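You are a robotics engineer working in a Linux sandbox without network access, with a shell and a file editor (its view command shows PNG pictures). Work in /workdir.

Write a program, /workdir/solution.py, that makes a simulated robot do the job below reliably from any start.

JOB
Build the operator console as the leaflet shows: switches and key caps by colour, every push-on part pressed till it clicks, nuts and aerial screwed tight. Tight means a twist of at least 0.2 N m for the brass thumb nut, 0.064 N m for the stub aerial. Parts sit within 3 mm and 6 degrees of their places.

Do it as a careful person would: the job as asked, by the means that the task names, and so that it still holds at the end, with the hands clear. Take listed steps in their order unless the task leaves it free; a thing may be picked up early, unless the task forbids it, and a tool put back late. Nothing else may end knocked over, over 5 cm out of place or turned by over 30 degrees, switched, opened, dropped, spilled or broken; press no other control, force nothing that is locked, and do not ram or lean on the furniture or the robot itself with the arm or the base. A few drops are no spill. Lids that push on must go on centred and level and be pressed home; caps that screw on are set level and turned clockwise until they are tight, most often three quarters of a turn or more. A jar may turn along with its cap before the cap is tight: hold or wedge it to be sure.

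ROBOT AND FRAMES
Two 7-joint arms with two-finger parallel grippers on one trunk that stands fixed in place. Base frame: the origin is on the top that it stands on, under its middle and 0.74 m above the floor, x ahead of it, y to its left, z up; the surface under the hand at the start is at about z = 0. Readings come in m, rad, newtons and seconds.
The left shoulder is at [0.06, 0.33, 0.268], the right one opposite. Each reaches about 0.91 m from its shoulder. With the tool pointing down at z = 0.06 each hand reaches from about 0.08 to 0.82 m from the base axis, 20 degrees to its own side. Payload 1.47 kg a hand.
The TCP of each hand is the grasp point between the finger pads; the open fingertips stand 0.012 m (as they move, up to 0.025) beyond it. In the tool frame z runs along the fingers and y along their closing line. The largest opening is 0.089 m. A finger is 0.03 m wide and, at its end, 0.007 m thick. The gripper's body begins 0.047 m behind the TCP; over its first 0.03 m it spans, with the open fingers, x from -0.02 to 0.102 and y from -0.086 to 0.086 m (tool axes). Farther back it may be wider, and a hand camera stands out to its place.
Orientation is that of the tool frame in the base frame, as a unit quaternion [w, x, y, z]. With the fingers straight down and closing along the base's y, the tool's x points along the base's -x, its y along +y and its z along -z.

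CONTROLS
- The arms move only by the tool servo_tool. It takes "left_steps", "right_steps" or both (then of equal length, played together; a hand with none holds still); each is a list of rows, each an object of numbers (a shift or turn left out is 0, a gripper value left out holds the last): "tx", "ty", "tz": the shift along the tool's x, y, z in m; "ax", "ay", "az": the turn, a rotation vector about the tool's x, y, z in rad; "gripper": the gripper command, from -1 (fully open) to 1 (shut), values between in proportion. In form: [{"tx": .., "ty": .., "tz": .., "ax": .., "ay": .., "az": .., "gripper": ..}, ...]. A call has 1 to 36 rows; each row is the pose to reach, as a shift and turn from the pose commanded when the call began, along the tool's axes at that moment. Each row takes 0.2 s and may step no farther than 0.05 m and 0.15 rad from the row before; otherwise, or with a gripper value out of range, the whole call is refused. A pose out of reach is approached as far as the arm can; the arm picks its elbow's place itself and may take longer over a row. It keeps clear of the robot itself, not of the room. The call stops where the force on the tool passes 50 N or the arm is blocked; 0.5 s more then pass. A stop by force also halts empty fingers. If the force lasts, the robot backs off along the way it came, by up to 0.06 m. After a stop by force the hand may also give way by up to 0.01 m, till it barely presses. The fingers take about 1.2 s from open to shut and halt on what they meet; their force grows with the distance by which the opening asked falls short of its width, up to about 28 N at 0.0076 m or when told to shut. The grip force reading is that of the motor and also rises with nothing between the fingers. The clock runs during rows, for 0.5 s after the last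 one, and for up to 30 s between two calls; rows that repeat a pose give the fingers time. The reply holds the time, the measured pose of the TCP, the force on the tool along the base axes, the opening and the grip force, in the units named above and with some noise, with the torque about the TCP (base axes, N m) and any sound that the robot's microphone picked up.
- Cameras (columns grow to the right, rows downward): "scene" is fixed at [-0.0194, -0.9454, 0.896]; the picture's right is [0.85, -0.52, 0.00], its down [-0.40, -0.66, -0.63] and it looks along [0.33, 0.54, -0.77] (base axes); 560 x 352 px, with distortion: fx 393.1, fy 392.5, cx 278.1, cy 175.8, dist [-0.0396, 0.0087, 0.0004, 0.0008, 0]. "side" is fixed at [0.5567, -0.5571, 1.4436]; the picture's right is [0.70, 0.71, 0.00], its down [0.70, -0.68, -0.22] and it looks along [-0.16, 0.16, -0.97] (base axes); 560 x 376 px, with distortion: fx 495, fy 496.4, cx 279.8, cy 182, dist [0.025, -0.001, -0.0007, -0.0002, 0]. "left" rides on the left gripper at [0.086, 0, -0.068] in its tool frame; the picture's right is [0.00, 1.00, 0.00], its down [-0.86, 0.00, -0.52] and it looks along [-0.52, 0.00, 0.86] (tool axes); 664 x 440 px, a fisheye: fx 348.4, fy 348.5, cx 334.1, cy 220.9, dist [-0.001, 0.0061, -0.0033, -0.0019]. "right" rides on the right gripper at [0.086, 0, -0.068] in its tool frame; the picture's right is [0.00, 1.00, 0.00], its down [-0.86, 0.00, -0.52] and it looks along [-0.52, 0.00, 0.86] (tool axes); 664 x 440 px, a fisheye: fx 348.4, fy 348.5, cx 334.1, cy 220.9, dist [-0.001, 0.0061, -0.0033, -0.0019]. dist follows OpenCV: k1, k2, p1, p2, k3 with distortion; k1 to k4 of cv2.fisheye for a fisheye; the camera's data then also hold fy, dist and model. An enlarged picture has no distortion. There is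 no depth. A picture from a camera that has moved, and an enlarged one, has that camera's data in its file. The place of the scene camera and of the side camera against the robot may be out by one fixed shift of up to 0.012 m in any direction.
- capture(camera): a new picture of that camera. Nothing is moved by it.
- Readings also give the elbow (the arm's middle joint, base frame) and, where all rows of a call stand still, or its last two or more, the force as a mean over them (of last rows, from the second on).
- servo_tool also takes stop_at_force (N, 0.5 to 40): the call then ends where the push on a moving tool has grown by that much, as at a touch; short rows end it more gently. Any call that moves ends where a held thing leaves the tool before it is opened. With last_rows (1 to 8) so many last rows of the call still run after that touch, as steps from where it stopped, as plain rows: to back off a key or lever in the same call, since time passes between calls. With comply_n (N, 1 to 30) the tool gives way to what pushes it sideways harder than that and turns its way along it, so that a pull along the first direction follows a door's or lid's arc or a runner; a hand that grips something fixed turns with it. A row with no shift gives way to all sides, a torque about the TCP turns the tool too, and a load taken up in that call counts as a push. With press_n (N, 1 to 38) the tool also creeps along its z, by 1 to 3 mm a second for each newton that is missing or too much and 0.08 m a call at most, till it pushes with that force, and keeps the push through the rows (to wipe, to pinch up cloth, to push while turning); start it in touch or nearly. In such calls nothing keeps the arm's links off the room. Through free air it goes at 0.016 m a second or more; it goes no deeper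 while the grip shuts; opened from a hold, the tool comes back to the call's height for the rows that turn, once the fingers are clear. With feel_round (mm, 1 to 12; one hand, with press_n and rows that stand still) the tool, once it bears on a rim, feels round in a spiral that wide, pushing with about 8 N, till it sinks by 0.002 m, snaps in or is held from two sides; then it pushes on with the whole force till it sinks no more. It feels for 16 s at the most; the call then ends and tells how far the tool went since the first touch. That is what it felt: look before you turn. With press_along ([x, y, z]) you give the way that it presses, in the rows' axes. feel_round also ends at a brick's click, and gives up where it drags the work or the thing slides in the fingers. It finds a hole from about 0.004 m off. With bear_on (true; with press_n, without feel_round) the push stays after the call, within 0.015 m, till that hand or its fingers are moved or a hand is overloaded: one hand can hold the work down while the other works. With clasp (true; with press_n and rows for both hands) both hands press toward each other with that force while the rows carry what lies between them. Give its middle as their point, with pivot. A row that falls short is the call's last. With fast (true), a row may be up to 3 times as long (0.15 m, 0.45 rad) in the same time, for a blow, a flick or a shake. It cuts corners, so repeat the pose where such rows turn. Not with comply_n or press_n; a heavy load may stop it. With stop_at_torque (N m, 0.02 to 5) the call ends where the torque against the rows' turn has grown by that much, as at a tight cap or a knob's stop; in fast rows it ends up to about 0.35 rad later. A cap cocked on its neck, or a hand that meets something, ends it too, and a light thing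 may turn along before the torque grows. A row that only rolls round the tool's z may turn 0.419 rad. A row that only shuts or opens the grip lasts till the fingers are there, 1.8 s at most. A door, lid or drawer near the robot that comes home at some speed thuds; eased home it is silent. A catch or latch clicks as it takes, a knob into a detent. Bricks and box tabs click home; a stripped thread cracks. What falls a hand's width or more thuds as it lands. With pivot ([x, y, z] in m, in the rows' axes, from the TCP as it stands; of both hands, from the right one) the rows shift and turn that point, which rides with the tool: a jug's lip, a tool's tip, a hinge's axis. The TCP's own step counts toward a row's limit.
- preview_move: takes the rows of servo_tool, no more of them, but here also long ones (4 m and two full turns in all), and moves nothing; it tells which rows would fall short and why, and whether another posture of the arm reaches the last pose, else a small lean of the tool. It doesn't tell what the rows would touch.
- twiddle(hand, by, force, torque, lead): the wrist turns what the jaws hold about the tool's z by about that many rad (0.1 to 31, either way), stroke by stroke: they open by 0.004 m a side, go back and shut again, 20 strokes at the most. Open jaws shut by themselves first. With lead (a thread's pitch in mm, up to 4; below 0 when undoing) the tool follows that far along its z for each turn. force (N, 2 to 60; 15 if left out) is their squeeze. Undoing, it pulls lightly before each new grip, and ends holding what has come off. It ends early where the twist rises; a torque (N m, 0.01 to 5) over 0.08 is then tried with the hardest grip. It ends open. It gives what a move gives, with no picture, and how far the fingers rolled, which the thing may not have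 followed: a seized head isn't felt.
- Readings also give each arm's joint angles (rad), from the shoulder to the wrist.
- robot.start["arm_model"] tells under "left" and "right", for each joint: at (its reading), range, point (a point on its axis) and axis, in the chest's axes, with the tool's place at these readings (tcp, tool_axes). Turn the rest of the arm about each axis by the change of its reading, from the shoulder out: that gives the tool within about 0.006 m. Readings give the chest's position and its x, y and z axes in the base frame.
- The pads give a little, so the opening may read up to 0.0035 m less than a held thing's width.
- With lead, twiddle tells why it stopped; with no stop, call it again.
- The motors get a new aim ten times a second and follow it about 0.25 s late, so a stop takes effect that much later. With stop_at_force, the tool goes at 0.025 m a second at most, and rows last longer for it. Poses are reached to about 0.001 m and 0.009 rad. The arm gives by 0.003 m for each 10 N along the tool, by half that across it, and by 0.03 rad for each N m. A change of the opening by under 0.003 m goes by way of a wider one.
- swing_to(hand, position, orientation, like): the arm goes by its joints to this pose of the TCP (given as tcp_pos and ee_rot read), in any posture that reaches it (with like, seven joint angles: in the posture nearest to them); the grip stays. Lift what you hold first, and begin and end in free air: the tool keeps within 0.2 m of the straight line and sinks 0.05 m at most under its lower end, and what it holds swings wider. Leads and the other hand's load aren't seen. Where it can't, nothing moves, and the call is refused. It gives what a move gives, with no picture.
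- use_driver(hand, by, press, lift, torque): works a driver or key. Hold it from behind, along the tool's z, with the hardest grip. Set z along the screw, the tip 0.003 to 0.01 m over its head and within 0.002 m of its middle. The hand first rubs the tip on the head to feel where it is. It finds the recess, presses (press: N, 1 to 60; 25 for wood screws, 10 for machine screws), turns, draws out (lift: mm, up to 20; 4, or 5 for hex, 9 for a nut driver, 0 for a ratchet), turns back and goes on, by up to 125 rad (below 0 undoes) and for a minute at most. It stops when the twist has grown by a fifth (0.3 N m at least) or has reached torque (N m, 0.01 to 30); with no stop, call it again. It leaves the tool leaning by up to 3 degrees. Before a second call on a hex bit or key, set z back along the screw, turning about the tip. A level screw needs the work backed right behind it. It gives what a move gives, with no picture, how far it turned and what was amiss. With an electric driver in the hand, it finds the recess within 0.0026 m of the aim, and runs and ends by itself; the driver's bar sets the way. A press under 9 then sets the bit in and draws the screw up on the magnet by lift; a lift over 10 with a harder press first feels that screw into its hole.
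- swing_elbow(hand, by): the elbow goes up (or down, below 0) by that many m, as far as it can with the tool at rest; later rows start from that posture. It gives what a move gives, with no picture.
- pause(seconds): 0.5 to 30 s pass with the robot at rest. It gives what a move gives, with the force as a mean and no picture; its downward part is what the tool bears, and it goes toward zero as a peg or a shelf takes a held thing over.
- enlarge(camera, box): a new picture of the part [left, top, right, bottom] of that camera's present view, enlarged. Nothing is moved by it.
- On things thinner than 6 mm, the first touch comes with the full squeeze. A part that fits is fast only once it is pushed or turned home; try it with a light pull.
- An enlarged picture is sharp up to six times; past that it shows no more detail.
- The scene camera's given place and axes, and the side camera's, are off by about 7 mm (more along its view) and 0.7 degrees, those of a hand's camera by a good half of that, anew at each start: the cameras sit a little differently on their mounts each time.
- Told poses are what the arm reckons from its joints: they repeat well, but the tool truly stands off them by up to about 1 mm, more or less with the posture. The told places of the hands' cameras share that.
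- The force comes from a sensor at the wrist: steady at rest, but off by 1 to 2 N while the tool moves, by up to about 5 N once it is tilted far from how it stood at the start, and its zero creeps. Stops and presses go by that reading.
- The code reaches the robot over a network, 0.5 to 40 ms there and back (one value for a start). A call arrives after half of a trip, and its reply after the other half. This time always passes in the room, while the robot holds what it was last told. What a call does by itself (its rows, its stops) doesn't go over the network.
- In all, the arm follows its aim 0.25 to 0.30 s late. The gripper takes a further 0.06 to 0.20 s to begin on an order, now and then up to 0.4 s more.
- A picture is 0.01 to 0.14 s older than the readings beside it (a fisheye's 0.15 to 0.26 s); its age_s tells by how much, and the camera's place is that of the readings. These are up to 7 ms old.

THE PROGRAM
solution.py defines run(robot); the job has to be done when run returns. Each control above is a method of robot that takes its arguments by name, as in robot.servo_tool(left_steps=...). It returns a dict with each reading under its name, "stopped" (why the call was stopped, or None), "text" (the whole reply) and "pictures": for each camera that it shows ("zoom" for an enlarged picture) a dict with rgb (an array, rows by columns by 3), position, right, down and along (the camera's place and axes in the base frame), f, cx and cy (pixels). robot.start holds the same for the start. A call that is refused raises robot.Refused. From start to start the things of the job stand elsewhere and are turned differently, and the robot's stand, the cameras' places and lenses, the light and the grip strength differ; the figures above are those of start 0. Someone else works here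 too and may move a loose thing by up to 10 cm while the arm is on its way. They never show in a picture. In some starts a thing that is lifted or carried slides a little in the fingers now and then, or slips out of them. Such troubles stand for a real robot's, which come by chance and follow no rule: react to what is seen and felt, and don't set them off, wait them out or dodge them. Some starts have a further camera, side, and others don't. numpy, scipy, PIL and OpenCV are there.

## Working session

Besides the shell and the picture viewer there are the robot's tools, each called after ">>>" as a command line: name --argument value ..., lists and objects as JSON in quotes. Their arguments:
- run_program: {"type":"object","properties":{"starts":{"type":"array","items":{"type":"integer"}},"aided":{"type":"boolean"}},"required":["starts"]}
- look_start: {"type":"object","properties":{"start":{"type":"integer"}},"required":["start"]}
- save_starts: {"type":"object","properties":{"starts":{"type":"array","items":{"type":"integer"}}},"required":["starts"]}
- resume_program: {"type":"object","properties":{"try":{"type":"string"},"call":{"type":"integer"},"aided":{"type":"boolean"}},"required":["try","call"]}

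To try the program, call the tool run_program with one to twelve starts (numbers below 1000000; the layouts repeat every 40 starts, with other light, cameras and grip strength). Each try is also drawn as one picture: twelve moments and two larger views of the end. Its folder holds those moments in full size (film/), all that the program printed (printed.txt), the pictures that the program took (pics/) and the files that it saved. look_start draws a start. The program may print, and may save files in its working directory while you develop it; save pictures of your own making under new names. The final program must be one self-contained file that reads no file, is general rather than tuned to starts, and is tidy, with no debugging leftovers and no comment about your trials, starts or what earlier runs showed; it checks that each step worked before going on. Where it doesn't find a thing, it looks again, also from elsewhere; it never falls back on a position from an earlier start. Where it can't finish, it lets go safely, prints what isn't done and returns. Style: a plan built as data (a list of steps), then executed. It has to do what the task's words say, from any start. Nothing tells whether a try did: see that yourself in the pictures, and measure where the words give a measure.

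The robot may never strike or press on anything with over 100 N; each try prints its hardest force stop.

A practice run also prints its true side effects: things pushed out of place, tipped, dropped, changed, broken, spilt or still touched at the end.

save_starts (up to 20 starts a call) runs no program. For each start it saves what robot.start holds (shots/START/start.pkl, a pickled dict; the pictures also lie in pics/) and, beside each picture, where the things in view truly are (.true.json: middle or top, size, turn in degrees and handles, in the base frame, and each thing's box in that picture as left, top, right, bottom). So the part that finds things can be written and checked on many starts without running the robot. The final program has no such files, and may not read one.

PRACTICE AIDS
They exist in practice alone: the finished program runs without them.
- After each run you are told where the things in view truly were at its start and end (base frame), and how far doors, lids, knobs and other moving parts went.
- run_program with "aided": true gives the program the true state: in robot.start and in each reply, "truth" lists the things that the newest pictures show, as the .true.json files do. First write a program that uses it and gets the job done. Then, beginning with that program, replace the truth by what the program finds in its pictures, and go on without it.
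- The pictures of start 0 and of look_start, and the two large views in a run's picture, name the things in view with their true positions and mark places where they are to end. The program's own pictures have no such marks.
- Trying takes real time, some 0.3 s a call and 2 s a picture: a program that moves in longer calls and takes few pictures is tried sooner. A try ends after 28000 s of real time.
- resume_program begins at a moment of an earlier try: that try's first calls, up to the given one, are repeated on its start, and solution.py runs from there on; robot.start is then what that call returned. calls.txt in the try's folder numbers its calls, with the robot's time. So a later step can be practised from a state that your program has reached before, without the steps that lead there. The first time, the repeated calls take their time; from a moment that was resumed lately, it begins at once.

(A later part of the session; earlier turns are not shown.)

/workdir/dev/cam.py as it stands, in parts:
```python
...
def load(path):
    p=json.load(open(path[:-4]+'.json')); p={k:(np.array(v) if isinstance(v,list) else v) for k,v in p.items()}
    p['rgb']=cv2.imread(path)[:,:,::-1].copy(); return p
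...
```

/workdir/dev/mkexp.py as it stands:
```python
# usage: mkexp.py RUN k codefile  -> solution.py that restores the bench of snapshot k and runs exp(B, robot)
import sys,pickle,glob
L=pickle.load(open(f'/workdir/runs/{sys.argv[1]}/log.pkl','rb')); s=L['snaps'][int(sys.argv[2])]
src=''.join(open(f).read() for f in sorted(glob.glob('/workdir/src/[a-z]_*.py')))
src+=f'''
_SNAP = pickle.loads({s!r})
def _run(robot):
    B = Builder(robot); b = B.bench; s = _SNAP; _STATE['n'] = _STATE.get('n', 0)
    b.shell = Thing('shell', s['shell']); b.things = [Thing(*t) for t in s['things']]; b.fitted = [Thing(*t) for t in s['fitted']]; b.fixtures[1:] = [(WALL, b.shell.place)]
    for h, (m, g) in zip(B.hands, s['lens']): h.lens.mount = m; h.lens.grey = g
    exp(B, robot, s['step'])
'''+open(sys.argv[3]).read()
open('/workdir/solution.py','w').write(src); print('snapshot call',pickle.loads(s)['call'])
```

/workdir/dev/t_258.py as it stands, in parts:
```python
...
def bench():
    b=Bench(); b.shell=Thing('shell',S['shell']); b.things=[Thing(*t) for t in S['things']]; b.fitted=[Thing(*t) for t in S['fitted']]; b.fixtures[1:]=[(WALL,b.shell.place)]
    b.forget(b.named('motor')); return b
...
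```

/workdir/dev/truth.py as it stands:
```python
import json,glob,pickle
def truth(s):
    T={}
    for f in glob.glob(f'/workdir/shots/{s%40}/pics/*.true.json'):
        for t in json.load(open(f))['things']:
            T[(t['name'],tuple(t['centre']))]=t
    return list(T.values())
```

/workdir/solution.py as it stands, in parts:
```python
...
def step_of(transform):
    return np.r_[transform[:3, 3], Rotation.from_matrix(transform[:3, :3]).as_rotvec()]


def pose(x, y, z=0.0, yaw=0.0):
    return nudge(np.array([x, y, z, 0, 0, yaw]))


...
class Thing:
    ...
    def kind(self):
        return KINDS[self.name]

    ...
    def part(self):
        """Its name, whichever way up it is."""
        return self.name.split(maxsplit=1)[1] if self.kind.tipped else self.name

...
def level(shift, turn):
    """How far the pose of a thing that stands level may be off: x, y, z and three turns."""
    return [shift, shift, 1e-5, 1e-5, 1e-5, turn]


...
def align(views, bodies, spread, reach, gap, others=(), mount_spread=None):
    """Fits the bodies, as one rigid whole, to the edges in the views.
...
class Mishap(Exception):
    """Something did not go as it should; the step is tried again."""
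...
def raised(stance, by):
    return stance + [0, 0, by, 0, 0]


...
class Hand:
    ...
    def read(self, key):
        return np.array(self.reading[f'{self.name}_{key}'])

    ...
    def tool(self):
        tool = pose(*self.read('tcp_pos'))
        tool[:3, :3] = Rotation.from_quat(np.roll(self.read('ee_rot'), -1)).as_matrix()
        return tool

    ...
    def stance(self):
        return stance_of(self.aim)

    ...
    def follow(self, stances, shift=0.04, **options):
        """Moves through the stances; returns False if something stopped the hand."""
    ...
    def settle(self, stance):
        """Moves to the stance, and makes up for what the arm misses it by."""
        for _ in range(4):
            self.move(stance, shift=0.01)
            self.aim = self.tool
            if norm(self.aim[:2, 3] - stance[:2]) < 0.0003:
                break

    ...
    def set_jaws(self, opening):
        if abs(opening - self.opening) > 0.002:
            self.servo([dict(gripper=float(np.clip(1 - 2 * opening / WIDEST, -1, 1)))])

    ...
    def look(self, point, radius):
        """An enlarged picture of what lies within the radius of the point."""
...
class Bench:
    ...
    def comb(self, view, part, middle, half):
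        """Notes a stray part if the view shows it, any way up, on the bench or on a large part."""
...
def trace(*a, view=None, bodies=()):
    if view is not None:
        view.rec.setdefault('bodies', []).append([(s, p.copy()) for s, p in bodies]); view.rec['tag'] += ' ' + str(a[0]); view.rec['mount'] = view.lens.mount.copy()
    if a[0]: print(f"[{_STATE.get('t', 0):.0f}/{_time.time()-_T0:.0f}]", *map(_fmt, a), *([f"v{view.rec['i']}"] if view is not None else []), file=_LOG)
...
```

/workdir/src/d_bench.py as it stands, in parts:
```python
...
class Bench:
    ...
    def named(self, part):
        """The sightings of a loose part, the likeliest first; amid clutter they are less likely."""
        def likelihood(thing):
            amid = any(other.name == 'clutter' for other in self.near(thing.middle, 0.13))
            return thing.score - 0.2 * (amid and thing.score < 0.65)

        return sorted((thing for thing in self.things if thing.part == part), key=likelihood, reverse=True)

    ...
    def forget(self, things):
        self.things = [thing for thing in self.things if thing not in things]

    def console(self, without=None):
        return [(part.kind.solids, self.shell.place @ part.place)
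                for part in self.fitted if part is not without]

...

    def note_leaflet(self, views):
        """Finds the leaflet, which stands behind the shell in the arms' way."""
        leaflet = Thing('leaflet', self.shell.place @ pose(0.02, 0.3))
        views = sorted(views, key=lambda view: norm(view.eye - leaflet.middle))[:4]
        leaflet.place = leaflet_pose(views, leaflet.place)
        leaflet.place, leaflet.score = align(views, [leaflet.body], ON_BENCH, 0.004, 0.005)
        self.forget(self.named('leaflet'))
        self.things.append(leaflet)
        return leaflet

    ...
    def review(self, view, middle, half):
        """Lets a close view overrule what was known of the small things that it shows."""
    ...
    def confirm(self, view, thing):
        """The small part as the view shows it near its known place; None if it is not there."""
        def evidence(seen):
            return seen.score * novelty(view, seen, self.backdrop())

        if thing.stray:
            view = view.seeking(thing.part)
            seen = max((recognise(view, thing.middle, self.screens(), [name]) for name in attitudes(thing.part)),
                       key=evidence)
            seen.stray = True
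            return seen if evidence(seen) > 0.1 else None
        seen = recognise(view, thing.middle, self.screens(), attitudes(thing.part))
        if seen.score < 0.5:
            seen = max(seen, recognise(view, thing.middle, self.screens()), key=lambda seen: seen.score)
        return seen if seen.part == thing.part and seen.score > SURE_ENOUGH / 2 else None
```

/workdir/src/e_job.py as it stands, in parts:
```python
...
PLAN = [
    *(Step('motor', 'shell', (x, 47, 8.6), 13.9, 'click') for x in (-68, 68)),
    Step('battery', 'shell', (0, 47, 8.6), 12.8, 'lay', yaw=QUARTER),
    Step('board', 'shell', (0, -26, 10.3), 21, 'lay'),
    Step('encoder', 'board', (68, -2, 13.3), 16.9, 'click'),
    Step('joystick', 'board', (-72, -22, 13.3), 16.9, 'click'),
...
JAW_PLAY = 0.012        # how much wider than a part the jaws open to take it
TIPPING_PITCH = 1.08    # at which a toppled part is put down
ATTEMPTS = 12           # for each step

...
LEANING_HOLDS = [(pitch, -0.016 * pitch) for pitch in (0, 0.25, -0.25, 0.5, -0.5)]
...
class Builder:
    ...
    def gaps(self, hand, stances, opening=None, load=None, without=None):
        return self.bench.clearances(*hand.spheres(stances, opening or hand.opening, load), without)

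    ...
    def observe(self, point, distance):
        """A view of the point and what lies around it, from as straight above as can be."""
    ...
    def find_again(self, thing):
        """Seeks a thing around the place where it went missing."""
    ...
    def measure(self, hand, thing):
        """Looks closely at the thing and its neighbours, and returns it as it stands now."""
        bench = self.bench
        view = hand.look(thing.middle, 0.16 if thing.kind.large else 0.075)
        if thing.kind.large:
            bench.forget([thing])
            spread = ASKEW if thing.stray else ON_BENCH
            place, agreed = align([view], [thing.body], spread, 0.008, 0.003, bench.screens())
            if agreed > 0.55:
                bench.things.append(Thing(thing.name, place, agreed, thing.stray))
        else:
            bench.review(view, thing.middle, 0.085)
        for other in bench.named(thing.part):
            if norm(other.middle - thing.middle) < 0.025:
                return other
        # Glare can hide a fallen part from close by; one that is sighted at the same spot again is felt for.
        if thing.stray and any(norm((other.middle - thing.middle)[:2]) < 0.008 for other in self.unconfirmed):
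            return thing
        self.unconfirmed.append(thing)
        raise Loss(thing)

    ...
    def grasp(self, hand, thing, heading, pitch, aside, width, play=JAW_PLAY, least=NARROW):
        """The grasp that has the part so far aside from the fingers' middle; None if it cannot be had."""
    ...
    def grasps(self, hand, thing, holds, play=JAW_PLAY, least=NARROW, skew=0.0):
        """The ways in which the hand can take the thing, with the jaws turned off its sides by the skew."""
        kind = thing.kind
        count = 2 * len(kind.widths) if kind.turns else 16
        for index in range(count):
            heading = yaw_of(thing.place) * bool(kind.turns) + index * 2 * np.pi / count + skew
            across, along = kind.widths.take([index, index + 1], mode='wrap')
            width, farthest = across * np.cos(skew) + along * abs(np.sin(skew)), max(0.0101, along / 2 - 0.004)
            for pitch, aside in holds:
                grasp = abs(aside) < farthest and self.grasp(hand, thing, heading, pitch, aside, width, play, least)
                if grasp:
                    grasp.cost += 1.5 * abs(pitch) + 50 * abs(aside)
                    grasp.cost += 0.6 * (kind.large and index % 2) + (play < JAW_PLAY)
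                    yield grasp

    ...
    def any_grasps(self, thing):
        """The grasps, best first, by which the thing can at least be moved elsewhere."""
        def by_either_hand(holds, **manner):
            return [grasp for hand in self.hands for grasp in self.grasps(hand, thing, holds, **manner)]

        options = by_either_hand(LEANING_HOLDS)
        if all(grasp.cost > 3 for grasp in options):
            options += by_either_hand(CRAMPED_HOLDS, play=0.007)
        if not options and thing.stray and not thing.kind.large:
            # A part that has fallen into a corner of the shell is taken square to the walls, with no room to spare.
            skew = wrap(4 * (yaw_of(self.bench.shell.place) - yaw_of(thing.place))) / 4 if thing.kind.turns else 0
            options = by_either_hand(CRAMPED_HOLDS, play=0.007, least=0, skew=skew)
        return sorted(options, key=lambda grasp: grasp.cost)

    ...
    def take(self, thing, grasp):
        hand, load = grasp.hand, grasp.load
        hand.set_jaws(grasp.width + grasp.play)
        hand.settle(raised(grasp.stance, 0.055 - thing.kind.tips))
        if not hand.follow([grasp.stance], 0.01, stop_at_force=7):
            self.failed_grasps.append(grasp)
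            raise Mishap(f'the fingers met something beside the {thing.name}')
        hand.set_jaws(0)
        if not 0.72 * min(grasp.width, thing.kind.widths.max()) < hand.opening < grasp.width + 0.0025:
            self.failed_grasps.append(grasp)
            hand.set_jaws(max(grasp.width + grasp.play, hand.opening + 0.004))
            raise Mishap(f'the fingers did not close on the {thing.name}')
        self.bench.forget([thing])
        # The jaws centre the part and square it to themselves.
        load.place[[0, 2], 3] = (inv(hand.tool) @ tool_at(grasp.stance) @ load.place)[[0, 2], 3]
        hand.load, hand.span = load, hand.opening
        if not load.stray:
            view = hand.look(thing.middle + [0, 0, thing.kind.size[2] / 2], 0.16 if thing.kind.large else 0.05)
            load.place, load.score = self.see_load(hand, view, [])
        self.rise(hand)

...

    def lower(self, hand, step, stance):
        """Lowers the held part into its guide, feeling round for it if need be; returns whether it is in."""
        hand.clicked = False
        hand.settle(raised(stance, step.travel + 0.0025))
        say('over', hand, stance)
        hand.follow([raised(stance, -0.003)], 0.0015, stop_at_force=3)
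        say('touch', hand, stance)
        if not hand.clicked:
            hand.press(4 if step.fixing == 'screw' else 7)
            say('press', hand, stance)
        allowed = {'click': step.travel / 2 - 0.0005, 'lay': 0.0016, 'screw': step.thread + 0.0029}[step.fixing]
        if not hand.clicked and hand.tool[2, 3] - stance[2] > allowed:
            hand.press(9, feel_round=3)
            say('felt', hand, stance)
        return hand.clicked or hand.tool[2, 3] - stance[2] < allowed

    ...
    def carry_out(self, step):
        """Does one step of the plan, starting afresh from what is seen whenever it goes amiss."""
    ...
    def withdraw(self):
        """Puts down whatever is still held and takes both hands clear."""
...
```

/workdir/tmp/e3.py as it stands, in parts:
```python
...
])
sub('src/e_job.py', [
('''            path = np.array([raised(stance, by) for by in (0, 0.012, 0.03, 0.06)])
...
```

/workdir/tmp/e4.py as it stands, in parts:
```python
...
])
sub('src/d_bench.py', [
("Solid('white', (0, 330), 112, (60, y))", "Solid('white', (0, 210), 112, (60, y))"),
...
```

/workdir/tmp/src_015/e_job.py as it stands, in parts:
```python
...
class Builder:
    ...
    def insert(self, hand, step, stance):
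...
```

```bash
cd /workdir; python3 - <<'E'
import sys
sys.path.insert(0,'dev'); from sub import sub,cut
sub('src/e_job.py',[
("""        else:
            bench.review(view, thing.middle, 0.085)
        for other in bench.named(thing.part):
""","""        else:
            if thing.stray:
                bench.follow_console(view, thing.middle)
            bench.review(view, thing.middle, 0.085)
        for other in bench.named(thing.part):
"""),
("""        hand, load = grasp.hand, grasp.load
        hand.set_jaws(grasp.width + grasp.play)
        hand.settle(raised(grasp.stance, 0.055 - thing.kind.tips))
        if not hand.follow([grasp.stance], 0.01, stop_at_force=7):
            self.failed_grasps.append(grasp)
            raise Mishap(f'the fingers met something beside the {thing.name}')
        hand.set_jaws(0)
        if not 0.72 * min(grasp.width, thing.kind.widths.max()) < hand.opening < grasp.width + 0.0025:
""","""        hand, load, kind = grasp.hand, grasp.load, thing.kind
        thinnest = 0.72 * min(grasp.width, kind.widths.max())
        hand.set_jaws(grasp.width + grasp.play)
        hand.settle(raised(grasp.stance, 0.055 - kind.tips))
        if not hand.follow([grasp.stance], 0.01, stop_at_force=7):
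            self.failed_grasps.append(grasp)
            trace('met', hand.tool[2, 3] - grasp.stance[2], grasp.stance, hand.read('ft_force'), hand.read('ft_torque'))
            if kind.large or not thing.stray or hand.tool[2, 3] - grasp.stance[2] > kind.size[2] - kind.tips - 0.004:
                raise Mishap(f'the fingers met something beside the {thing.name}')
            # A fallen part that stands out above what is in the way is taken by its top.
            hand.follow([raised(hand.stance, 0.0015)])
            thinnest = 0.003
        hand.set_jaws(0)
        trace('shut', hand.opening, grasp.width, grasp.stance, grasp.cost)
        if not thinnest < hand.opening < grasp.width + 0.0025:
"""),
("""hand.look(thing.middle + [0, 0, thing.kind.size[2] / 2], 0.16 if thing.kind.large else 0.05)""",
 """hand.look(thing.middle + [0, 0, kind.size[2] / 2], 0.16 if kind.large else 0.05)"""),
("""        hand.clicked = False
        hand.settle(raised(stance, step.travel + 0.0025))
""","""        hand.clicked, over = False, raised(stance, step.travel + 0.0025)
        if not hand.follow([raised(over, 0.001)], 0.005, stop_at_force=6):
            self.suspect_twin(step)
            raise Mishap(f'something is in the way of the {step.part}')
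        hand.settle(over)
"""),
("""    def lower(self, hand, step, stance):
""","""    def suspect_twin(self, step):
        \"\"\"Takes a blocked seat to hold a like part that has fallen onto it, if one is still loose.\"\"\"
        fitted = sum(part.name == step.part for part in self.bench.fitted)
        if sum(other.part == step.part for other in PLAN) > fitted + 1:
            twin = Thing(step.part, self.bench.shell.place @ step.place @ pose(0, 0, step.travel / 2), stray=True)
            self.bench.things.append(twin)
            self.unconfirmed.append(twin)

    def lower(self, hand, step, stance):
"""),
])
sub('src/d_bench.py',[
("""    def note_leaflet(self, views):
""","""    def follow_console(self, view, point):
        \"\"\"Corrects the console's pose, which groping for a fallen part may shift, by a view of a point close to it.\"\"\"
        if norm((point - self.shell.middle)[:2]) < 0.16:
            place, agreed = align([view], self.console(), level(0.01, 0.05), 0.014, 0.002)
            trace('console', agreed, step_of(inv(self.shell.place) @ place), view=view, bodies=[(s, place @ inv(self.shell.place) @ p) for s, p in self.console()])
            if agreed > 0.45:
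                self.shell.place = place

    def note_leaflet(self, views):
"""),
])
E
cat > tmp/e282.py <<'E'
def exp(B, robot, k):
    _STATE['n']=1900-170
    L=B.hands[1]
    for h in B.hands: trace('hand', h.name, h.stance, h.opening)
    lost=Thing('motor', L.tool.copy())
    B.bench.forget(B.bench.named('motor')[:1])
    B.find_again(lost)
    trace('motors', *map(_d,B.bench.named('motor')))
    seat=(B.bench.shell.place@PLAN[0].place)[:3,3]
    for a in ((0,0),(-.07,0)):
        v=B.observe(seat[:2]+a,0.22)
    B.carry_out(PLAN[0])
    trace('motors', *map(_d,B.bench.named('motor')))
    B.withdraw()
E
python3 dev/mkexp.py 045_start282 0 tmp/e282.py; python3 -m py_compile solution.py
```

```text
snapshot call 126
```

>>> resume_program --try "044_start282" --call 147

```text
start 282: the program ran to its end; ended at 636 s after 173 calls; force stops 0; side effects: none; picture: runs/046_start282/film.png
truly, at the start (base frame, m): battery pack middle [0.466, 0.43, 0.01], turned 96.0 degrees; circuit board middle [0.199, -0.384, 0.009], turned -65.0 degrees; face plate middle [0.257, 0.337, 0.009], turned -90.0 degrees; rumble motor middle [0.492, 0.26, 0.011], turned -89.0 degrees; brass thumb nut middle [0.483, 0.198, 0.008], turned -73.0 degrees; rumble motor middle [0.531, 0.348, 0.011], turned -148.0 degrees; brass thumb nut middle [0.491, 0.131, 0.008], turned -48.0 degrees; joystick module middle [0.486, -0.018, 0.018], turned -35.0 degrees; joystick grip middle [0.408, -0.45, 0.019], turned 42.0 degrees; encoder module middle [0.29, -0.238, 0.017], turned -175.0 degrees; speed knob middle [0.517, -0.143, 0.008], turned -130.0 degrees; green key switch middle [0.389, -0.327, 0.016], turned -68.0 degrees; green key cap middle [0.496,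 -0.312, 0.007], turned 15.0 degrees; yellow key switch middle [0.331, -0.18, 0.016], turned -149.0 degrees; yellow key cap middle [0.449, -0.346, 0.007], turned 61.0 degrees; blue key switch middle [0.325, -0.349, 0.016], turned -144.0 degrees
truly, at the end (base frame, m): battery pack middle [0.466, 0.43, 0.01], turned 96.0 degrees; circuit board middle [0.199, -0.384, 0.009], turned -65.0 degrees; face plate middle [0.257, 0.337, 0.009], turned -90.0 degrees; rumble motor middle [0.481, 0.075, 0.011], turned -47.0 degrees; brass thumb nut middle [0.483, 0.198, 0.008], turned -73.0 degrees; rumble motor middle [0.35, 0.159, 0.01], turned 130.0 degrees; brass thumb nut middle [0.491, 0.131, 0.008], turned -48.0 degrees; joystick module middle [0.486, -0.018, 0.018], turned -35.0 degrees; joystick grip middle [0.408, -0.45, 0.019], turned 42.0 degrees; encoder module middle [0.29, -0.238, 0.017], turned -175.0 degrees; speed knob middle [0.517, -0.143, 0.008], turned -130.0 degrees; green key switch middle [0.389, -0.327, 0.016], turned -68.0 degrees; green key cap middle [0.496, -0.312, 0.007], turned 15.0 degrees; yellow key switch middle [0.331, -0.18, 0.016], turned -149.0 degrees; yellow key cap middle [0.449, -0.346, 0.007], turned 61.0 degrees; blue key switch middle [0.325, -0.349, 0.016], turned -144.0 degrees
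motor: the fingers did not close on the motor
motor: the motor is no longer where it was
motor: the motor is no longer where it was
motor: something is in the way of the motor
line 1613, in pick
    thing = self.measure(planned.hand, thing)
  File "solution.py", line 1966, in g
    try: r = f(self, *a, **k)
             ~^^^^^^^^^^^^^^^
  File "solution.py", line 1440, in measure
    view = hand.look(thing.middle, 0.16 if thing.kind.large else 0.075)
  File "solution.py", line 1959, in _look2
    v = _look(self, point, radius); p = _STATE['zoom']; i = len(_VIEWS); cv2.imwrite(f'v/{i}.png', p['rgb'][:, :, ::-1])
  File "solution.py", line 937, in look
    picture = self.robot.enlarge(camera=self.name, box=box)['pictures']['zoom']
              ~~~~~~~~~~~~~~~~~~^^^^^^^^^^^^^^^^^^^^^^^^^^^
  File "solution.py", line 1984, in f
    if _STATE.get('n', 0) > 1900 and not _STATE.get('cap'): _STATE['cap'] = 1; raise Impasse('call cap')
                                                                               ^^^^^^^^^^^^^^^^^^^^^^^^^
<run_path>.Impasse: call cap
```

```bash
cd /workdir; d=$(ls -d runs/046*); echo $d; grep -v "] elbow" $d/log.txt | cut -c1-260
```

```text
runs/046_start282
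[0/145] hand right [0.24, -0.796, 0.36, 1.943, -0.003] 0.0887
[0/145] hand left [0.383, 0.054, 0.069, 3.14, -0.002] 0.0255
[212/151] observe [0.385, 0.052] v0
[212/165] comb motor(0.376,0.043,z9,-0;0.34) lying motor(0.373,0.031,z9,-108;0.20) lying motor(0.368,0.034,z9,-125;0.17) upturned motor(0.484,-0.017,0;0.02) lying motor(0.427,-0.089,-108;-0.00) lying motor(0.427,-0.089,-108;-0.00) v0
[229/177] observe [0.263, 0.186] v1
[229/189] comb lying motor(0.381,0.029,z9,-82;0.28) lying motor(0.384,0.031,z9,-68;0.23) motor(0.378,0.043,z9,-0;0.16) upturned motor(0.379,0.054,z9,-0;0.15) lying motor(0.383,0.103,z9,142;-0.01) upturned motor(0.212,0.366,z3,-0;-0.02) v1
[254/206] observe [0.505, -0.07] v2
[254/216] comb motor(0.377,0.042,z9,0;0.25) lying motor(0.366,0.048,z9,160;0.24) lying motor(0.365,0.046,z9,-178;0.22) upturned motor(0.487,-0.020,0;0.06) upturned motor(0.406,0.062,z9,0;-0.02) upturned motor(0.394,-0.153,-0;-0.03) v2
[270/227] observe [0.273, -0.062] v3
[270/240] comb motor(0.378,0.043,z9,0;0.35) lying motor(0.386,0.052,z9,51;0.31) lying motor(0.386,0.052,z9,51;0.31) lying motor(0.383,0.054,z9,73;0.23) upturned motor(0.425,-0.032,-0;-0.00) lying motor(0.426,-0.137,180;-0.00) v3
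[296/256] swung right
[301/260] observe [0.502, 0.165] v4
[301/276] comb motor(0.492,0.259,-0;0.71) lying motor(0.488,0.271,111;0.21) lying motor(0.495,0.272,71;0.21) lying motor(0.364,0.034,z9,-147;0.15) lying motor(0.364,0.034,z9,-147;0.15) lying motor(0.364,0.034,z9,-147;0.15) v4
[301/277] motors motor(0.492,0.259,-0;0.71) motor(0.531,0.347,0;0.66) motor(0.378,0.043,z9,0;0.35)
[320/289] observe [0.383, 0.054] v5
[323/292] observe [0.313, 0.054] v6
[323/292] ===== motor call 1773
[328/297] measured motor(0.492,0.259,-0;0.68) moved [-0.3, 0.3] v7
[337/301] shut 0 0.02 [0.492, 0.259, 0.032, 3.142, 0.0] 0.20
[338/302] MISHAP the fingers did not close on the motor
[343/306] MISHAP the motor is no longer where it was
[349/310] observe [0.493, 0.289] v9
[349/328] comb upturned motor(0.336,0.426,-0;0.02) motor(0.542,0.298,-0;-0.00) lying motor(0.682,0.267,-90;-0.00) lying motor(0.682,0.267,-90;-0.00) lying motor(0.336,0.428,z3,-14;-0.01) lying motor(0.637,0.347,149;-0.02) v9
[371/340] observe [0.365, 0.38] v10
[371/355] comb upturned motor(0.274,0.516,-0;0.17) upturned motor(0.274,0.516,-0;0.16) motor(0.541,0.298,0;0.15) lying motor(0.272,0.517,-82;0.11) upturned motor(0.241,0.323,z3,0;-0.03) upturned motor(0.329,0.384,z3,-0;-0.05) v10
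[392/369] observe [0.616, 0.113] v11
[392/384] comb upturned motor(0.487,-0.017,0;0.08) motor(0.542,0.296,0;0.02) lying motor(0.457,-0.027,22;0.00) upturned motor(0.544,-0.024,0;0.00) lying motor(0.543,0.095,-4;0.00) upturned motor(0.547,0.048,-0;0.00) v11
[411/393] observe [0.343, 0.139] v12
[411/407] comb lying motor(0.375,0.031,z9,-101;0.33) lying motor(0.375,0.031,z9,-101;0.33) lying motor(0.375,0.031,z9,-101;0.33) lying motor(0.375,0.031,z9,-101;0.33) motor(0.376,0.043,z9,0;0.21) upturned motor(0.396,0.041,z9,0;-0.05) v12
[429/416] observe [0.63, 0.409] v13
[429/430] comb motor(0.541,0.297,0;0.17) motor(0.541,0.297,0;0.17) motor(0.446,0.592,-0;0.05) upturned motor(0.744,0.321,0;-0.00) upturned motor(0.744,0.320,0;-0.00) upturned motor(0.480,0.479,0;-0.00) v13
[451/444] MISHAP the motor is no longer where it was
[457/447] observe [0.552, 0.358] v15
[457/460] comb motor(0.541,0.298,-0;0.02) motor(0.541,0.298,-0;0.02) motor(0.541,0.298,-0;0.02) upturned motor(0.478,0.479,0;-0.00) lying motor(0.725,0.293,-36;-0.00) lying motor(0.671,0.264,-90;-0.00) v15
[474/469] observe [0.413, 0.494] v16
[474/482] comb lying motor(0.543,0.667,-179;0.17) upturned motor(0.542,0.669,0;0.15) upturned motor(0.261,0.516,-0;0.14) upturned motor(0.261,0.516,-0;0.14) upturned motor(0.261,0.516,-0;0.14) lying motor(0.276,0.529,-30;0.12) v16
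[494/492] observe [0.672, 0.23] v17
[494/506] comb upturned motor(0.546,0.128,0;0.00) lying motor(0.681,0.270,-90;-0.00) upturned motor(0.727,0.358,0;-0.00) lying motor(0.681,0.270,-90;-0.00) upturned motor(0.729,0.357,0;-0.00) lying motor(0.679,0.371,90;-0.00) v17
[514/518] observe [0.402, 0.195] v18
[514/532] comb lying motor(0.369,0.030,z9,-131;0.17) lying motor(0.369,0.030,z9,-131;0.17) motor(0.377,0.044,z9,-0;0.13) motor(0.542,0.298,0;0.05) upturned motor(0.287,0.104,z9,0;-0.01) upturned motor(0.397,0.040,z9,0;-0.02) v18
[532/541] observe [0.659, 0.465] v19
[532/555] comb lying motor(0.552,0.294,-18;0.01) upturned motor(0.484,0.485,0;0.01) upturned motor(0.531,0.435,-0;0.00) lying motor(0.592,0.332,72;0.00) upturned motor(0.567,0.299,0;0.00) lying motor(0.528,0.292,-179;0.00) v19
[553/566] measured motor(0.541,0.298,0;0.51) moved [-0.1, -0.1] v20
[562/570] shut 0.0201 0.02 [0.541, 0.298, 0.032, 3.534, 0.0] 0.22
[563/571] held 0.72 [0.072, -0.074, 0.0] v21
[564/572] picked left w 0.0201 gf 27.70 [0.54, 0.3, 0.1, -2.75, 0.0] q [0.2, 0.2, -0.2, 2.2, 0.1, 0.7, 0.4]
[569/576] held 0.65 [-0.015, -0.045, -0.0] v22
[569/576] whole 0.76 [1.1, -1.9, -0.0]mm [0, 0, 1]mrad
[569/576] deck 0.75 [0.0, 0.0, -0.0]mm [0, 0, 0]mrad
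[569/576] guide 0.75 [0.0, -0.0, -0.0]mm [0, 0, 0]mrad v22
[569/576] held 0.68 [0.079, -0.014, 0.0] v22
[570/577] MISHAP something is in the way of the motor
[581/584] set down motor(0.480,0.074,-120;1.00)
[607/603] console 0.83 [-1.6, 1.6, -0.0]mm [0, 0, 2]mrad v23
[607/604] measured motor(0.381,0.052,z11,-90;1.00) moved [0.0, 0.0] v23
[613/609] console 0.86 [0.3, 0.4, -0.0]mm [0, 0, -2]mrad v24
[613/609] measured motor(0.381,0.052,z11,-90;1.00) moved [0.0, 0.0] v24
[622/614] shut 0.0211 0.02 [0.381, 0.052, 0.043, 3.534, 0.0] 2.06
[623/615] picked right w 0.0207 gf 27.70 [0.38, 0.05, 0.1, -2.75, -0.0] q [0.6, 0.3, 0.3, 2.1, -0.1, 0.8, 0.6]
[632/622] set down motor(0.360,0.166,-157;1.00)
[636/624] Traceback (most recent call last):
  File "solution.py", line 2007, in run
    try: _run(_Spy(robot))
         ~~~~^^^^^^^^^^^^^
  File "solution.py", line 2018, in _run
    exp(B, robot, s['step'])
    ~~~^^^^^^^^^^^^^^^^^^^^^
  File "solution.py", line 2030, in exp
    B.carry_out(PLAN[0])
    ~~~~~~~~~~~^^^^^^^^^
  File "solution.py", line 2003, in _co2
    trace('=====', step.part, 'call', _STATE['n']); return _co(self, step)
                                                           ~~~^^^^^^^^^^^^
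  File "solution.py", line 1895, in carry_out
    hand = self.fetch(step)
  File "solution.py", line 1715, in fetch
    hand = self.pick(thing, lambda thing: self.onward_grasps(thing, step))
  File "solution.py", line 1966, in g
    try: r = f(self, *a, **k)
             ~^^^^^^^^^^^^^^^
  File "solution.py", line 1613, in pick
    thing = self.measure(planned.hand, thing)
  File "solution.py", line 1966, in g
    try: r = f(self, *a, **k)
             ~^^^^^^^^^^^^^^^
  File "solution.py", line 1440, in measure
    view = hand.look(thing.middle, 0.16 if thing.kind.large else 0.075)
  File "solution.py", line 1959, in _look2
    v = _look(self, point, radius); p = _STATE['zoom']; i = len(_VIEWS); cv2.imwrite(f'v/{i}.png', p['rgb'][:, :, ::-1])
  File "solution.py", line 937, in look
    picture = self.robot.enlarge(camera=self.name, box=box)['pictures']['zoom']
              ~~~~~~~~~~~~~~~~~~^^^^^^^^^^^^^^^^^^^^^^^^^^^
  File "solution.py", line 1984, in f
    if _STATE.get('n', 0) > 1900 and not _STATE.get('cap'): _STATE['cap'] = 1; raise Impasse('call cap')
                                                                               ^^^^^^^^^^^^^^^^^^^^^^^^^
<run_path>.Impasse: call cap

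[636/624] end
```

```bash
cd /workdir/dev; RAW=1 python3 view.py 046_start282 0 5 6 23 22 24 && echo ok; head -20 load.py
```

```text
ok
import sys,pickle,glob,types,os
sys.path.insert(0,'/workdir/dev')
import numpy as np, faulthandler; faulthandler.enable()
np.set_printoptions(precision=4,suppress=True,linewidth=160)
src=''.join(open(f).read() for f in sorted(glob.glob('/workdir/src/[a-y]_*.py')))
if open("/workdir/dev/main.py").read()!=src: open("/workdir/dev/main.py","w").write(src)
from main import *
import main
from truth import truth
def oldviews(run):
    L=pickle.load(open(f'/workdir/runs/{run}/log.pkl','rb')); lens={'left':Lens(),'right':Lens()}; V=[]
    for p in L:
        T=np.eye(4); T[:3,:3]=Rotation.from_matrix(np.c_[p['right'],p['down'],p['along']]@Lens.NOMINAL[:3,:3].T).as_matrix(); T[:3,3]=p['tcp']
        v=View(p,T,p['w'],lens[p['hand']]); v.rgb=p['rgb']; v.tag=p['tag']; V.append(v)
    for l in lens.values():
        vs=[v for v in V if v.lens is l][:2]
        if vs: l.grey=np.percentile(np.vstack([v.image[:500:4,::4].reshape(-1,3) for v in vs]),45,0)
    return V
TN={'battery pack':'battery','circuit board':'board','face plate':'plate','rumble motor':'motor','brass thumb nut':'nut','joystick module':'joystick','joystick grip':'grip','encoder module':'encoder','speed knob':'knob'}
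def tr(s): return [(TN.get(t['name'],t['name'].replace(' key','')),np.array(t['centre']),np.radians(t['yaw'])) for t in truth(s)]
```

View /workdir/tmp/view.png

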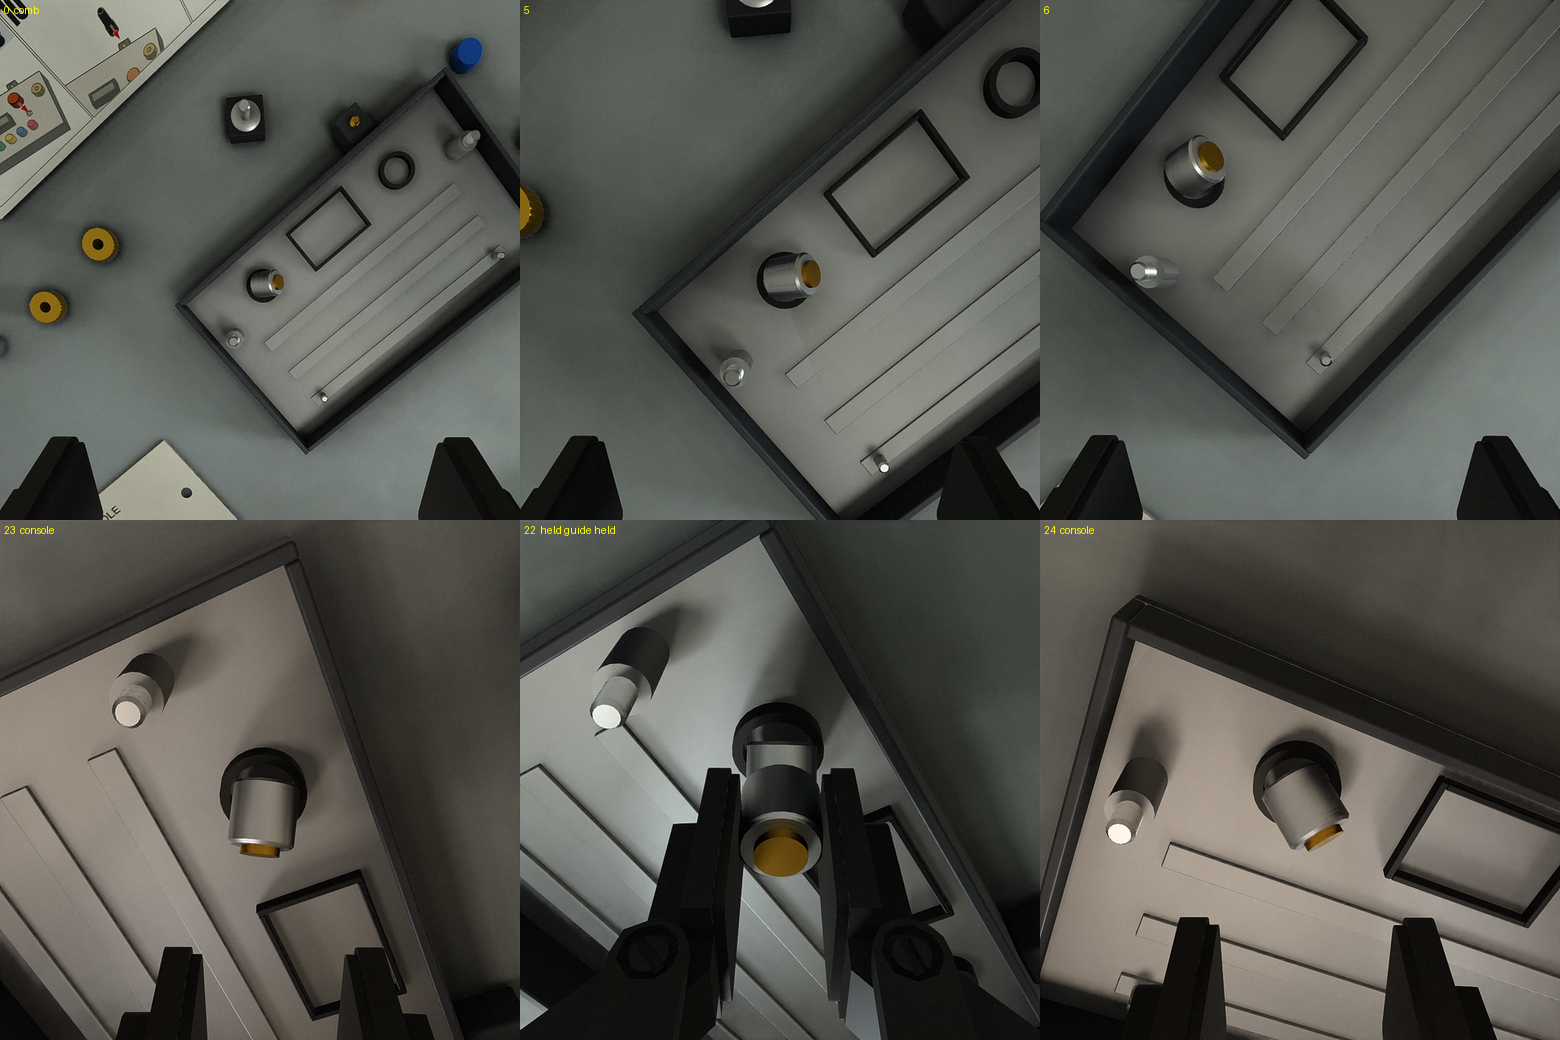

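```bash
cd /workdir; python3 - <<'E'
import sys
sys.path.insert(0,'dev'); from sub import sub,cut
s=open('src/e_job.py').read()
a=s.index("        hand, load, kind = grasp.hand, grasp.load, thing.kind\n"); b=s.index("            self.failed_grasps.append(grasp)\n            hand.set_jaws(max(")
s=s[:a]+'''        hand, load, kind = grasp.hand, grasp.load, thing.kind
        # A fallen part may lean or be hemmed in; if it is only to be put down elsewhere, any hold on it will do.
        anyhow = load.stray and load.name == thing.name and not kind.large
        hand.set_jaws(grasp.width + grasp.play)
        hand.settle(raised(grasp.stance, 0.055 - kind.tips))
        if not hand.follow([grasp.stance], 0.01, stop_at_force=7):
            self.failed_grasps.append(grasp)
            trace('met', hand.tool[2, 3] - grasp.stance[2], grasp.stance, hand.read('ft_force'), hand.read('ft_torque'))
            if not anyhow or hand.tool[2, 3] - grasp.stance[2] > kind.size[2] - kind.tips - 0.004:
                raise Mishap(f'the fingers met something beside the {thing.name}')
            hand.follow([raised(hand.stance, 0.002)])
        hand.set_jaws(0)
        trace('shut', hand.opening, grasp.width, grasp.play, grasp.stance, grasp.cost, self.gaps(hand, hand.stance, hand.opening - 0.004, without=thing)[0])
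        held = 0.72 * min(grasp.width, kind.widths.max()) < hand.opening < grasp.width + 0.0025
        if anyhow and not held and hand.opening > 0.003:
            held = self.gaps(hand, hand.stance, hand.opening - 0.004, without=thing)[0] > -0.001
        if not held:
'''+s[b:]
open('src/e_job.py','w').write(s)
sub('src/e_job.py',[
("grasp.cost += 0.6 * (kind.large and index % 2) + (play < JAW_PLAY)","grasp.cost += 0.6 * (kind.large and index % 2) + np.sign(JAW_PLAY - play)"),
("""        options = by_either_hand(LEANING_HOLDS)
""","""        options, fallen = by_either_hand(LEANING_HOLDS), thing.stray and not thing.kind.large
        if fallen:
            options += by_either_hand(LEANING_HOLDS, play=2 * JAW_PLAY)
"""),
("        if not options and thing.stray and not thing.kind.large:\n","        if fallen and not options:\n"),
("ATTEMPTS = 12  ","ATTEMPTS = 16  "),
])
E
cat > tmp/e291.py <<'E'
def exp(B, robot, k):
    _STATE['n']=1900-130
    for h in B.hands: trace('hand', h.name, h.stance, h.opening)
    B.bench.forget(B.bench.named('green switch'))
    v=B.observe(np.array([.3,-.32]),0.36)
    B.bench.comb(v,'green switch',np.array([.3,-.32]),0.08)
    B.carry_out(PLAN[9])
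    B.withdraw()
E
python3 dev/mkexp.py 045_start291 9 tmp/e291.py; python3 -m py_compile solution.py
```

```text
snapshot call 446
```

>>> resume_program --try "044_start291" --call 555

```text
start 291: the program ran to its end; ended at 1043 s after 133 calls; force stops 0; side effects: none; picture: runs/047_start291/film.png
truly, at the start (base frame, m): battery pack middle [0.396, 0.19, 0.01], turned -135.0 degrees; circuit board middle [0.181, -0.531, 0.009], turned -104.0 degrees; face plate middle [0.24, 0.081, 0.009], turned 86.0 degrees; rumble motor middle [0.586, -0.038, 0.011], turned 59.0 degrees; brass thumb nut middle [0.432, 0.092, 0.008], turned -101.0 degrees; rumble motor middle [0.482, -0.095, 0.011], turned 133.0 degrees; brass thumb nut middle [0.398, 0.004, 0.008], turned -101.0 degrees; joystick module middle [0.585, 0.095, 0.018], turned 16.0 degrees; joystick grip middle [0.193, -0.354, 0.019], turned -55.0 degrees; encoder module middle [0.444, -0.61, 0.017], turned 143.0 degrees; speed knob middle [0.48, -0.4, 0.008], turned 74.0 degrees; green key switch middle [0.324, -0.462, 0.016], turned 178.0 degrees; green key cap middle [0.474, -0.347, 0.007], turned 113.0 degrees; yellow key switch middle [0.259, -0.398, 0.016], turned 8.0 degrees; yellow key cap middle [0.437, -0.67, 0.007], turned -53.0 degrees; blue key switch middle [0.366, -0.636, 0.016], turned -130.0 degrees
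truly, at the end (base frame, m): battery pack middle [0.381, -0.207, 0.018], turned 89.0 degrees; circuit board middle [0.308, -0.206, 0.019], turned -91.0 degrees; face plate middle [0.24, 0.081, 0.009], turned 86.0 degrees; rumble motor middle [0.38, -0.275, 0.019], turned -32.0 degrees; brass thumb nut middle [0.432, 0.092, 0.008], turned -101.0 degrees; rumble motor middle [0.383, -0.139, 0.019], turned 177.0 degrees; brass thumb nut middle [0.398, 0.004, 0.008], turned -101.0 degrees; joystick module middle [0.314, -0.134, 0.031], turned -1.0 degrees; joystick grip middle [0.193, -0.354, 0.019], turned -55.0 degrees; encoder module middle [0.331, -0.274, 0.03], turned 179.0 degrees; speed knob middle [0.48, -0.4, 0.008], turned 74.0 degrees; green key switch middle [0.295, -0.323, 0.024], turned -91.0 degrees; green key cap middle [0.474, -0.347, 0.007], turned 113.0 degrees; yellow key switch middle [0.29, -0.209, 0.029], turned 89.0 degrees; yellow key cap middle [0.437, -0.67, 0.007], turned -53.0 degrees; blue key switch middle [0.29, -0.239, 0.029], turned -1.0 degrees
green switch: the fingers did not close on the green switch
green switch: the fingers did not close on the green switch
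green switch: the fingers did not close on the green switch
green switch: the fingers did not close on the green switch
green switch: the fingers did not close on the green switch
green switch: the fingers did not close on the green switch
green switch: the fingers did not close on the green switch
 "solution.py", line 862, in move
    if not self.follow(stances, **options):
           ~~~~~~~~~~~^^^^^^^^^^^^^^^^^^^^
  File "solution.py", line 850, in follow
    self.servo(self.rows([*part, part[-1]]), **options)
    ~~~~~~~~~~^^^^^^^^^^^^^^^^^^^^^^^^^^^^^^^^^^^^^^^^^
  File "solution.py", line 840, in servo
    self.order('servo_tool', **{f'{self.name}_steps': rows}, **options)
    ~~~~~~~~~~^^^^^^^^^^^^^^^^^^^^^^^^^^^^^^^^^^^^^^^^^^^^^^^^^^^^^^^^^
  File "solution.py", line 736, in order
    self.reading = getattr(self.robot, control)(**arguments)
                   ~~~~~~~~~~~~~~~~~~~~~~~~~~~~^^^^^^^^^^^^^
  File "solution.py", line 1988, in f
    if _STATE.get('n', 0) > 1900 and not _STATE.get('cap'): _STATE['cap'] = 1; raise Impasse('call cap')
                                                                               ^^^^^^^^^^^^^^^^^^^^^^^^^
<run_path>.Impasse: call cap
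```

```bash
cd /workdir; d=$(ls -d runs/047*); echo $d; grep -v "] elbow" $d/log.txt | cut -c1-220 | head -70; cd dev; python3 view.py 047_start291 0 1 2 3
```

```text
runs/047_start291
[0/447] hand right [0.242, -0.797, 0.358, 1.943, -0.003] 0.0224
[0/447] hand left [0.242, 0.796, 0.362, -1.941, 0.006] 0.0216
[792/455] observe [0.3, -0.32] v0
[792/465] comb green switch(0.298,-0.327,z9,-0;0.66) green switch(0.298,-0.327,z9,-0;0.66) lying green switch(0.290,-0.327,z9,-0;0.44) lying green switch(0.290,-0.327,z9,-0;0.44) lying green switch(0.290,-0.327,z13,-0;0.
[792/465] ===== green switch call 1777
[809/477] console 0.78 [-5.3, -0.4, -0.0]mm [0, 0, 8]mrad v1
[809/478] measured green switch(0.298,-0.328,z9,-0;0.60) moved [0.2, -0.2] v1
[816/483] console 0.80 [0.2, -0.3, 0.0]mm [0, 0, -5]mrad v2
[816/484] measured green switch(0.298,-0.328,z9,-0;0.52) moved [-0.5, -0.1] v2
[827/494] shut 0.0184 0.015 0.024 [0.298, -0.328, 0.04, 3.134, 0.0] 1.46 -0.005034
[829/496] MISHAP the fingers did not close on the green switch
[846/507] console 0.81 [-0.3, 0.5, 0.0]mm [0, 0, -8]mrad v3
[846/508] measured green switch(0.297,-0.327,z9,-1;0.74) moved [-0.5, 0.5] v3
[860/519] shut 0.0188 0.015 0.024 [0.297, -0.327, 0.04, 3.123, 0.0] 2.41 -0.004815
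[861/520] MISHAP the fingers did not close on the green switch
[878/533] console 0.79 [-1.0, -0.6, 0.0]mm [0, 0, 0]mrad v4
[878/533] measured green switch(0.297,-0.326,z9,-0;0.51) moved [-0.6, 1.0] v4
[892/546] shut 0.0184 0.015 0.024 [0.297, -0.326, 0.04, 3.135, 0.0] 4.73 -0.004915
[894/547] MISHAP the fingers did not close on the green switch
[912/560] console 0.79 [0.1, 0.6, 0.0]mm [0, 0, -6]mrad v5
[912/561] measured green switch(0.297,-0.326,z9,-1;0.72) moved [-0.1, 0.2] v5
[927/573] shut 0.0188 0.015 0.024 [0.297, -0.326, 0.04, 3.119, 0.0] 5.69 -0.004747
[929/574] MISHAP the fingers did not close on the green switch
[945/584] console 0.79 [-0.9, -0.8, 0.0]mm [0, 0, 1]mrad v6
[945/585] measured green switch(0.296,-0.325,z9,-0;0.52) moved [-0.7, 0.9] v6
[960/596] shut 0.0184 0.015 0.024 [0.296, -0.325, 0.04, 3.135, 0.0] 8.03 -0.005225
[962/597] MISHAP the fingers did not close on the green switch
[978/608] console 0.79 [-0.4, 0.4, 0.0]mm [0, 0, -6]mrad v7
[978/609] measured green switch(0.296,-0.325,z9,-2;0.70) moved [-0.3, 0.5] v7
[993/621] shut 0.0184 0.015 0.024 [0.296, -0.325, 0.04, 3.112, 0.0] 8.89 -0.005167
[994/622] MISHAP the fingers did not close on the green switch
[1010/632] console 0.80 [-0.9, -0.6, 0.0]mm [0, 0, 1]mrad v8
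[1010/632] measured green switch(0.295,-0.324,z9,-1;0.50) moved [-0.6, 0.9] v8
[1021/645] shut 0.0184 0.015 0.024 [0.295, -0.324, 0.04, 3.123, 0.0] 11.23 -0.00509
[1023/646] MISHAP the fingers did not close on the green switch
[1038/658] console 0.81 [-0.2, 0.4, 0.0]mm [0, 0, -5]mrad v9
[1038/659] measured green switch(0.295,-0.323,z9,-2;0.72) moved [-0.3, 0.4] v9
[1042/663] Traceback (most recent call last):
  File "solution.py", line 2011, in run
    try: _run(_Spy(robot))
         ~~~~^^^^^^^^^^^^^
  File "solution.py", line 2022, in _run
    exp(B, robot, s['step'])
    ~~~^^^^^^^^^^^^^^^^^^^^^
  File "solution.py", line 2029, in exp
    B.carry_out(PLAN[9])
    ~~~~~~~~~~~^^^^^^^^^
  File "solution.py", line 2007, in _co2
    trace('=====', step.part, 'call', _STATE['n']); return _co(self, step)
                                                           ~~~^^^^^^^^^^^^
  File "solution.py", line 1899, in carry_out
    hand = self.fetch(step)
  File "solution.py", line 1722, in fetch
    if hand := hand or self.pick(self.find(step.part), self.any_grasps):
                       ~~~~~~~~~^^^^^^^^^^^^^^^^^^^^^^^^^^^^^^^^^^^^^^^
  File "solution.py", line 1970, in g
    try: r = f(self, *a, **k)
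             ~^^^^^^^^^^^^^^^
  File "solution.py", line 1619, in pick
    self.take(thing, grasp)
    ~~~~~~~~~^^^^^^^^^^^^^^
  File "solution.py", line 1628, in take
    hand.settle(raised(grasp.stance, 0.055 - kind.tips))
    ~~~~~~~~~~~^^^^^^^^^^^^^^^^^^^^^^^^^^^^^^^^^^^^^^^^^
  File "solution.py", line 868, in settle
    self.move(stance, shift=0.01)
    ~~~~~~~~~^^^^^^^^^^^^^^^^^^^^
  File "solution.py", line 862, in move
    if not self.follow(stances, **options):
           ~~~~~~~~~~~^^^^^^^^^^^^^^^^^^^^
```

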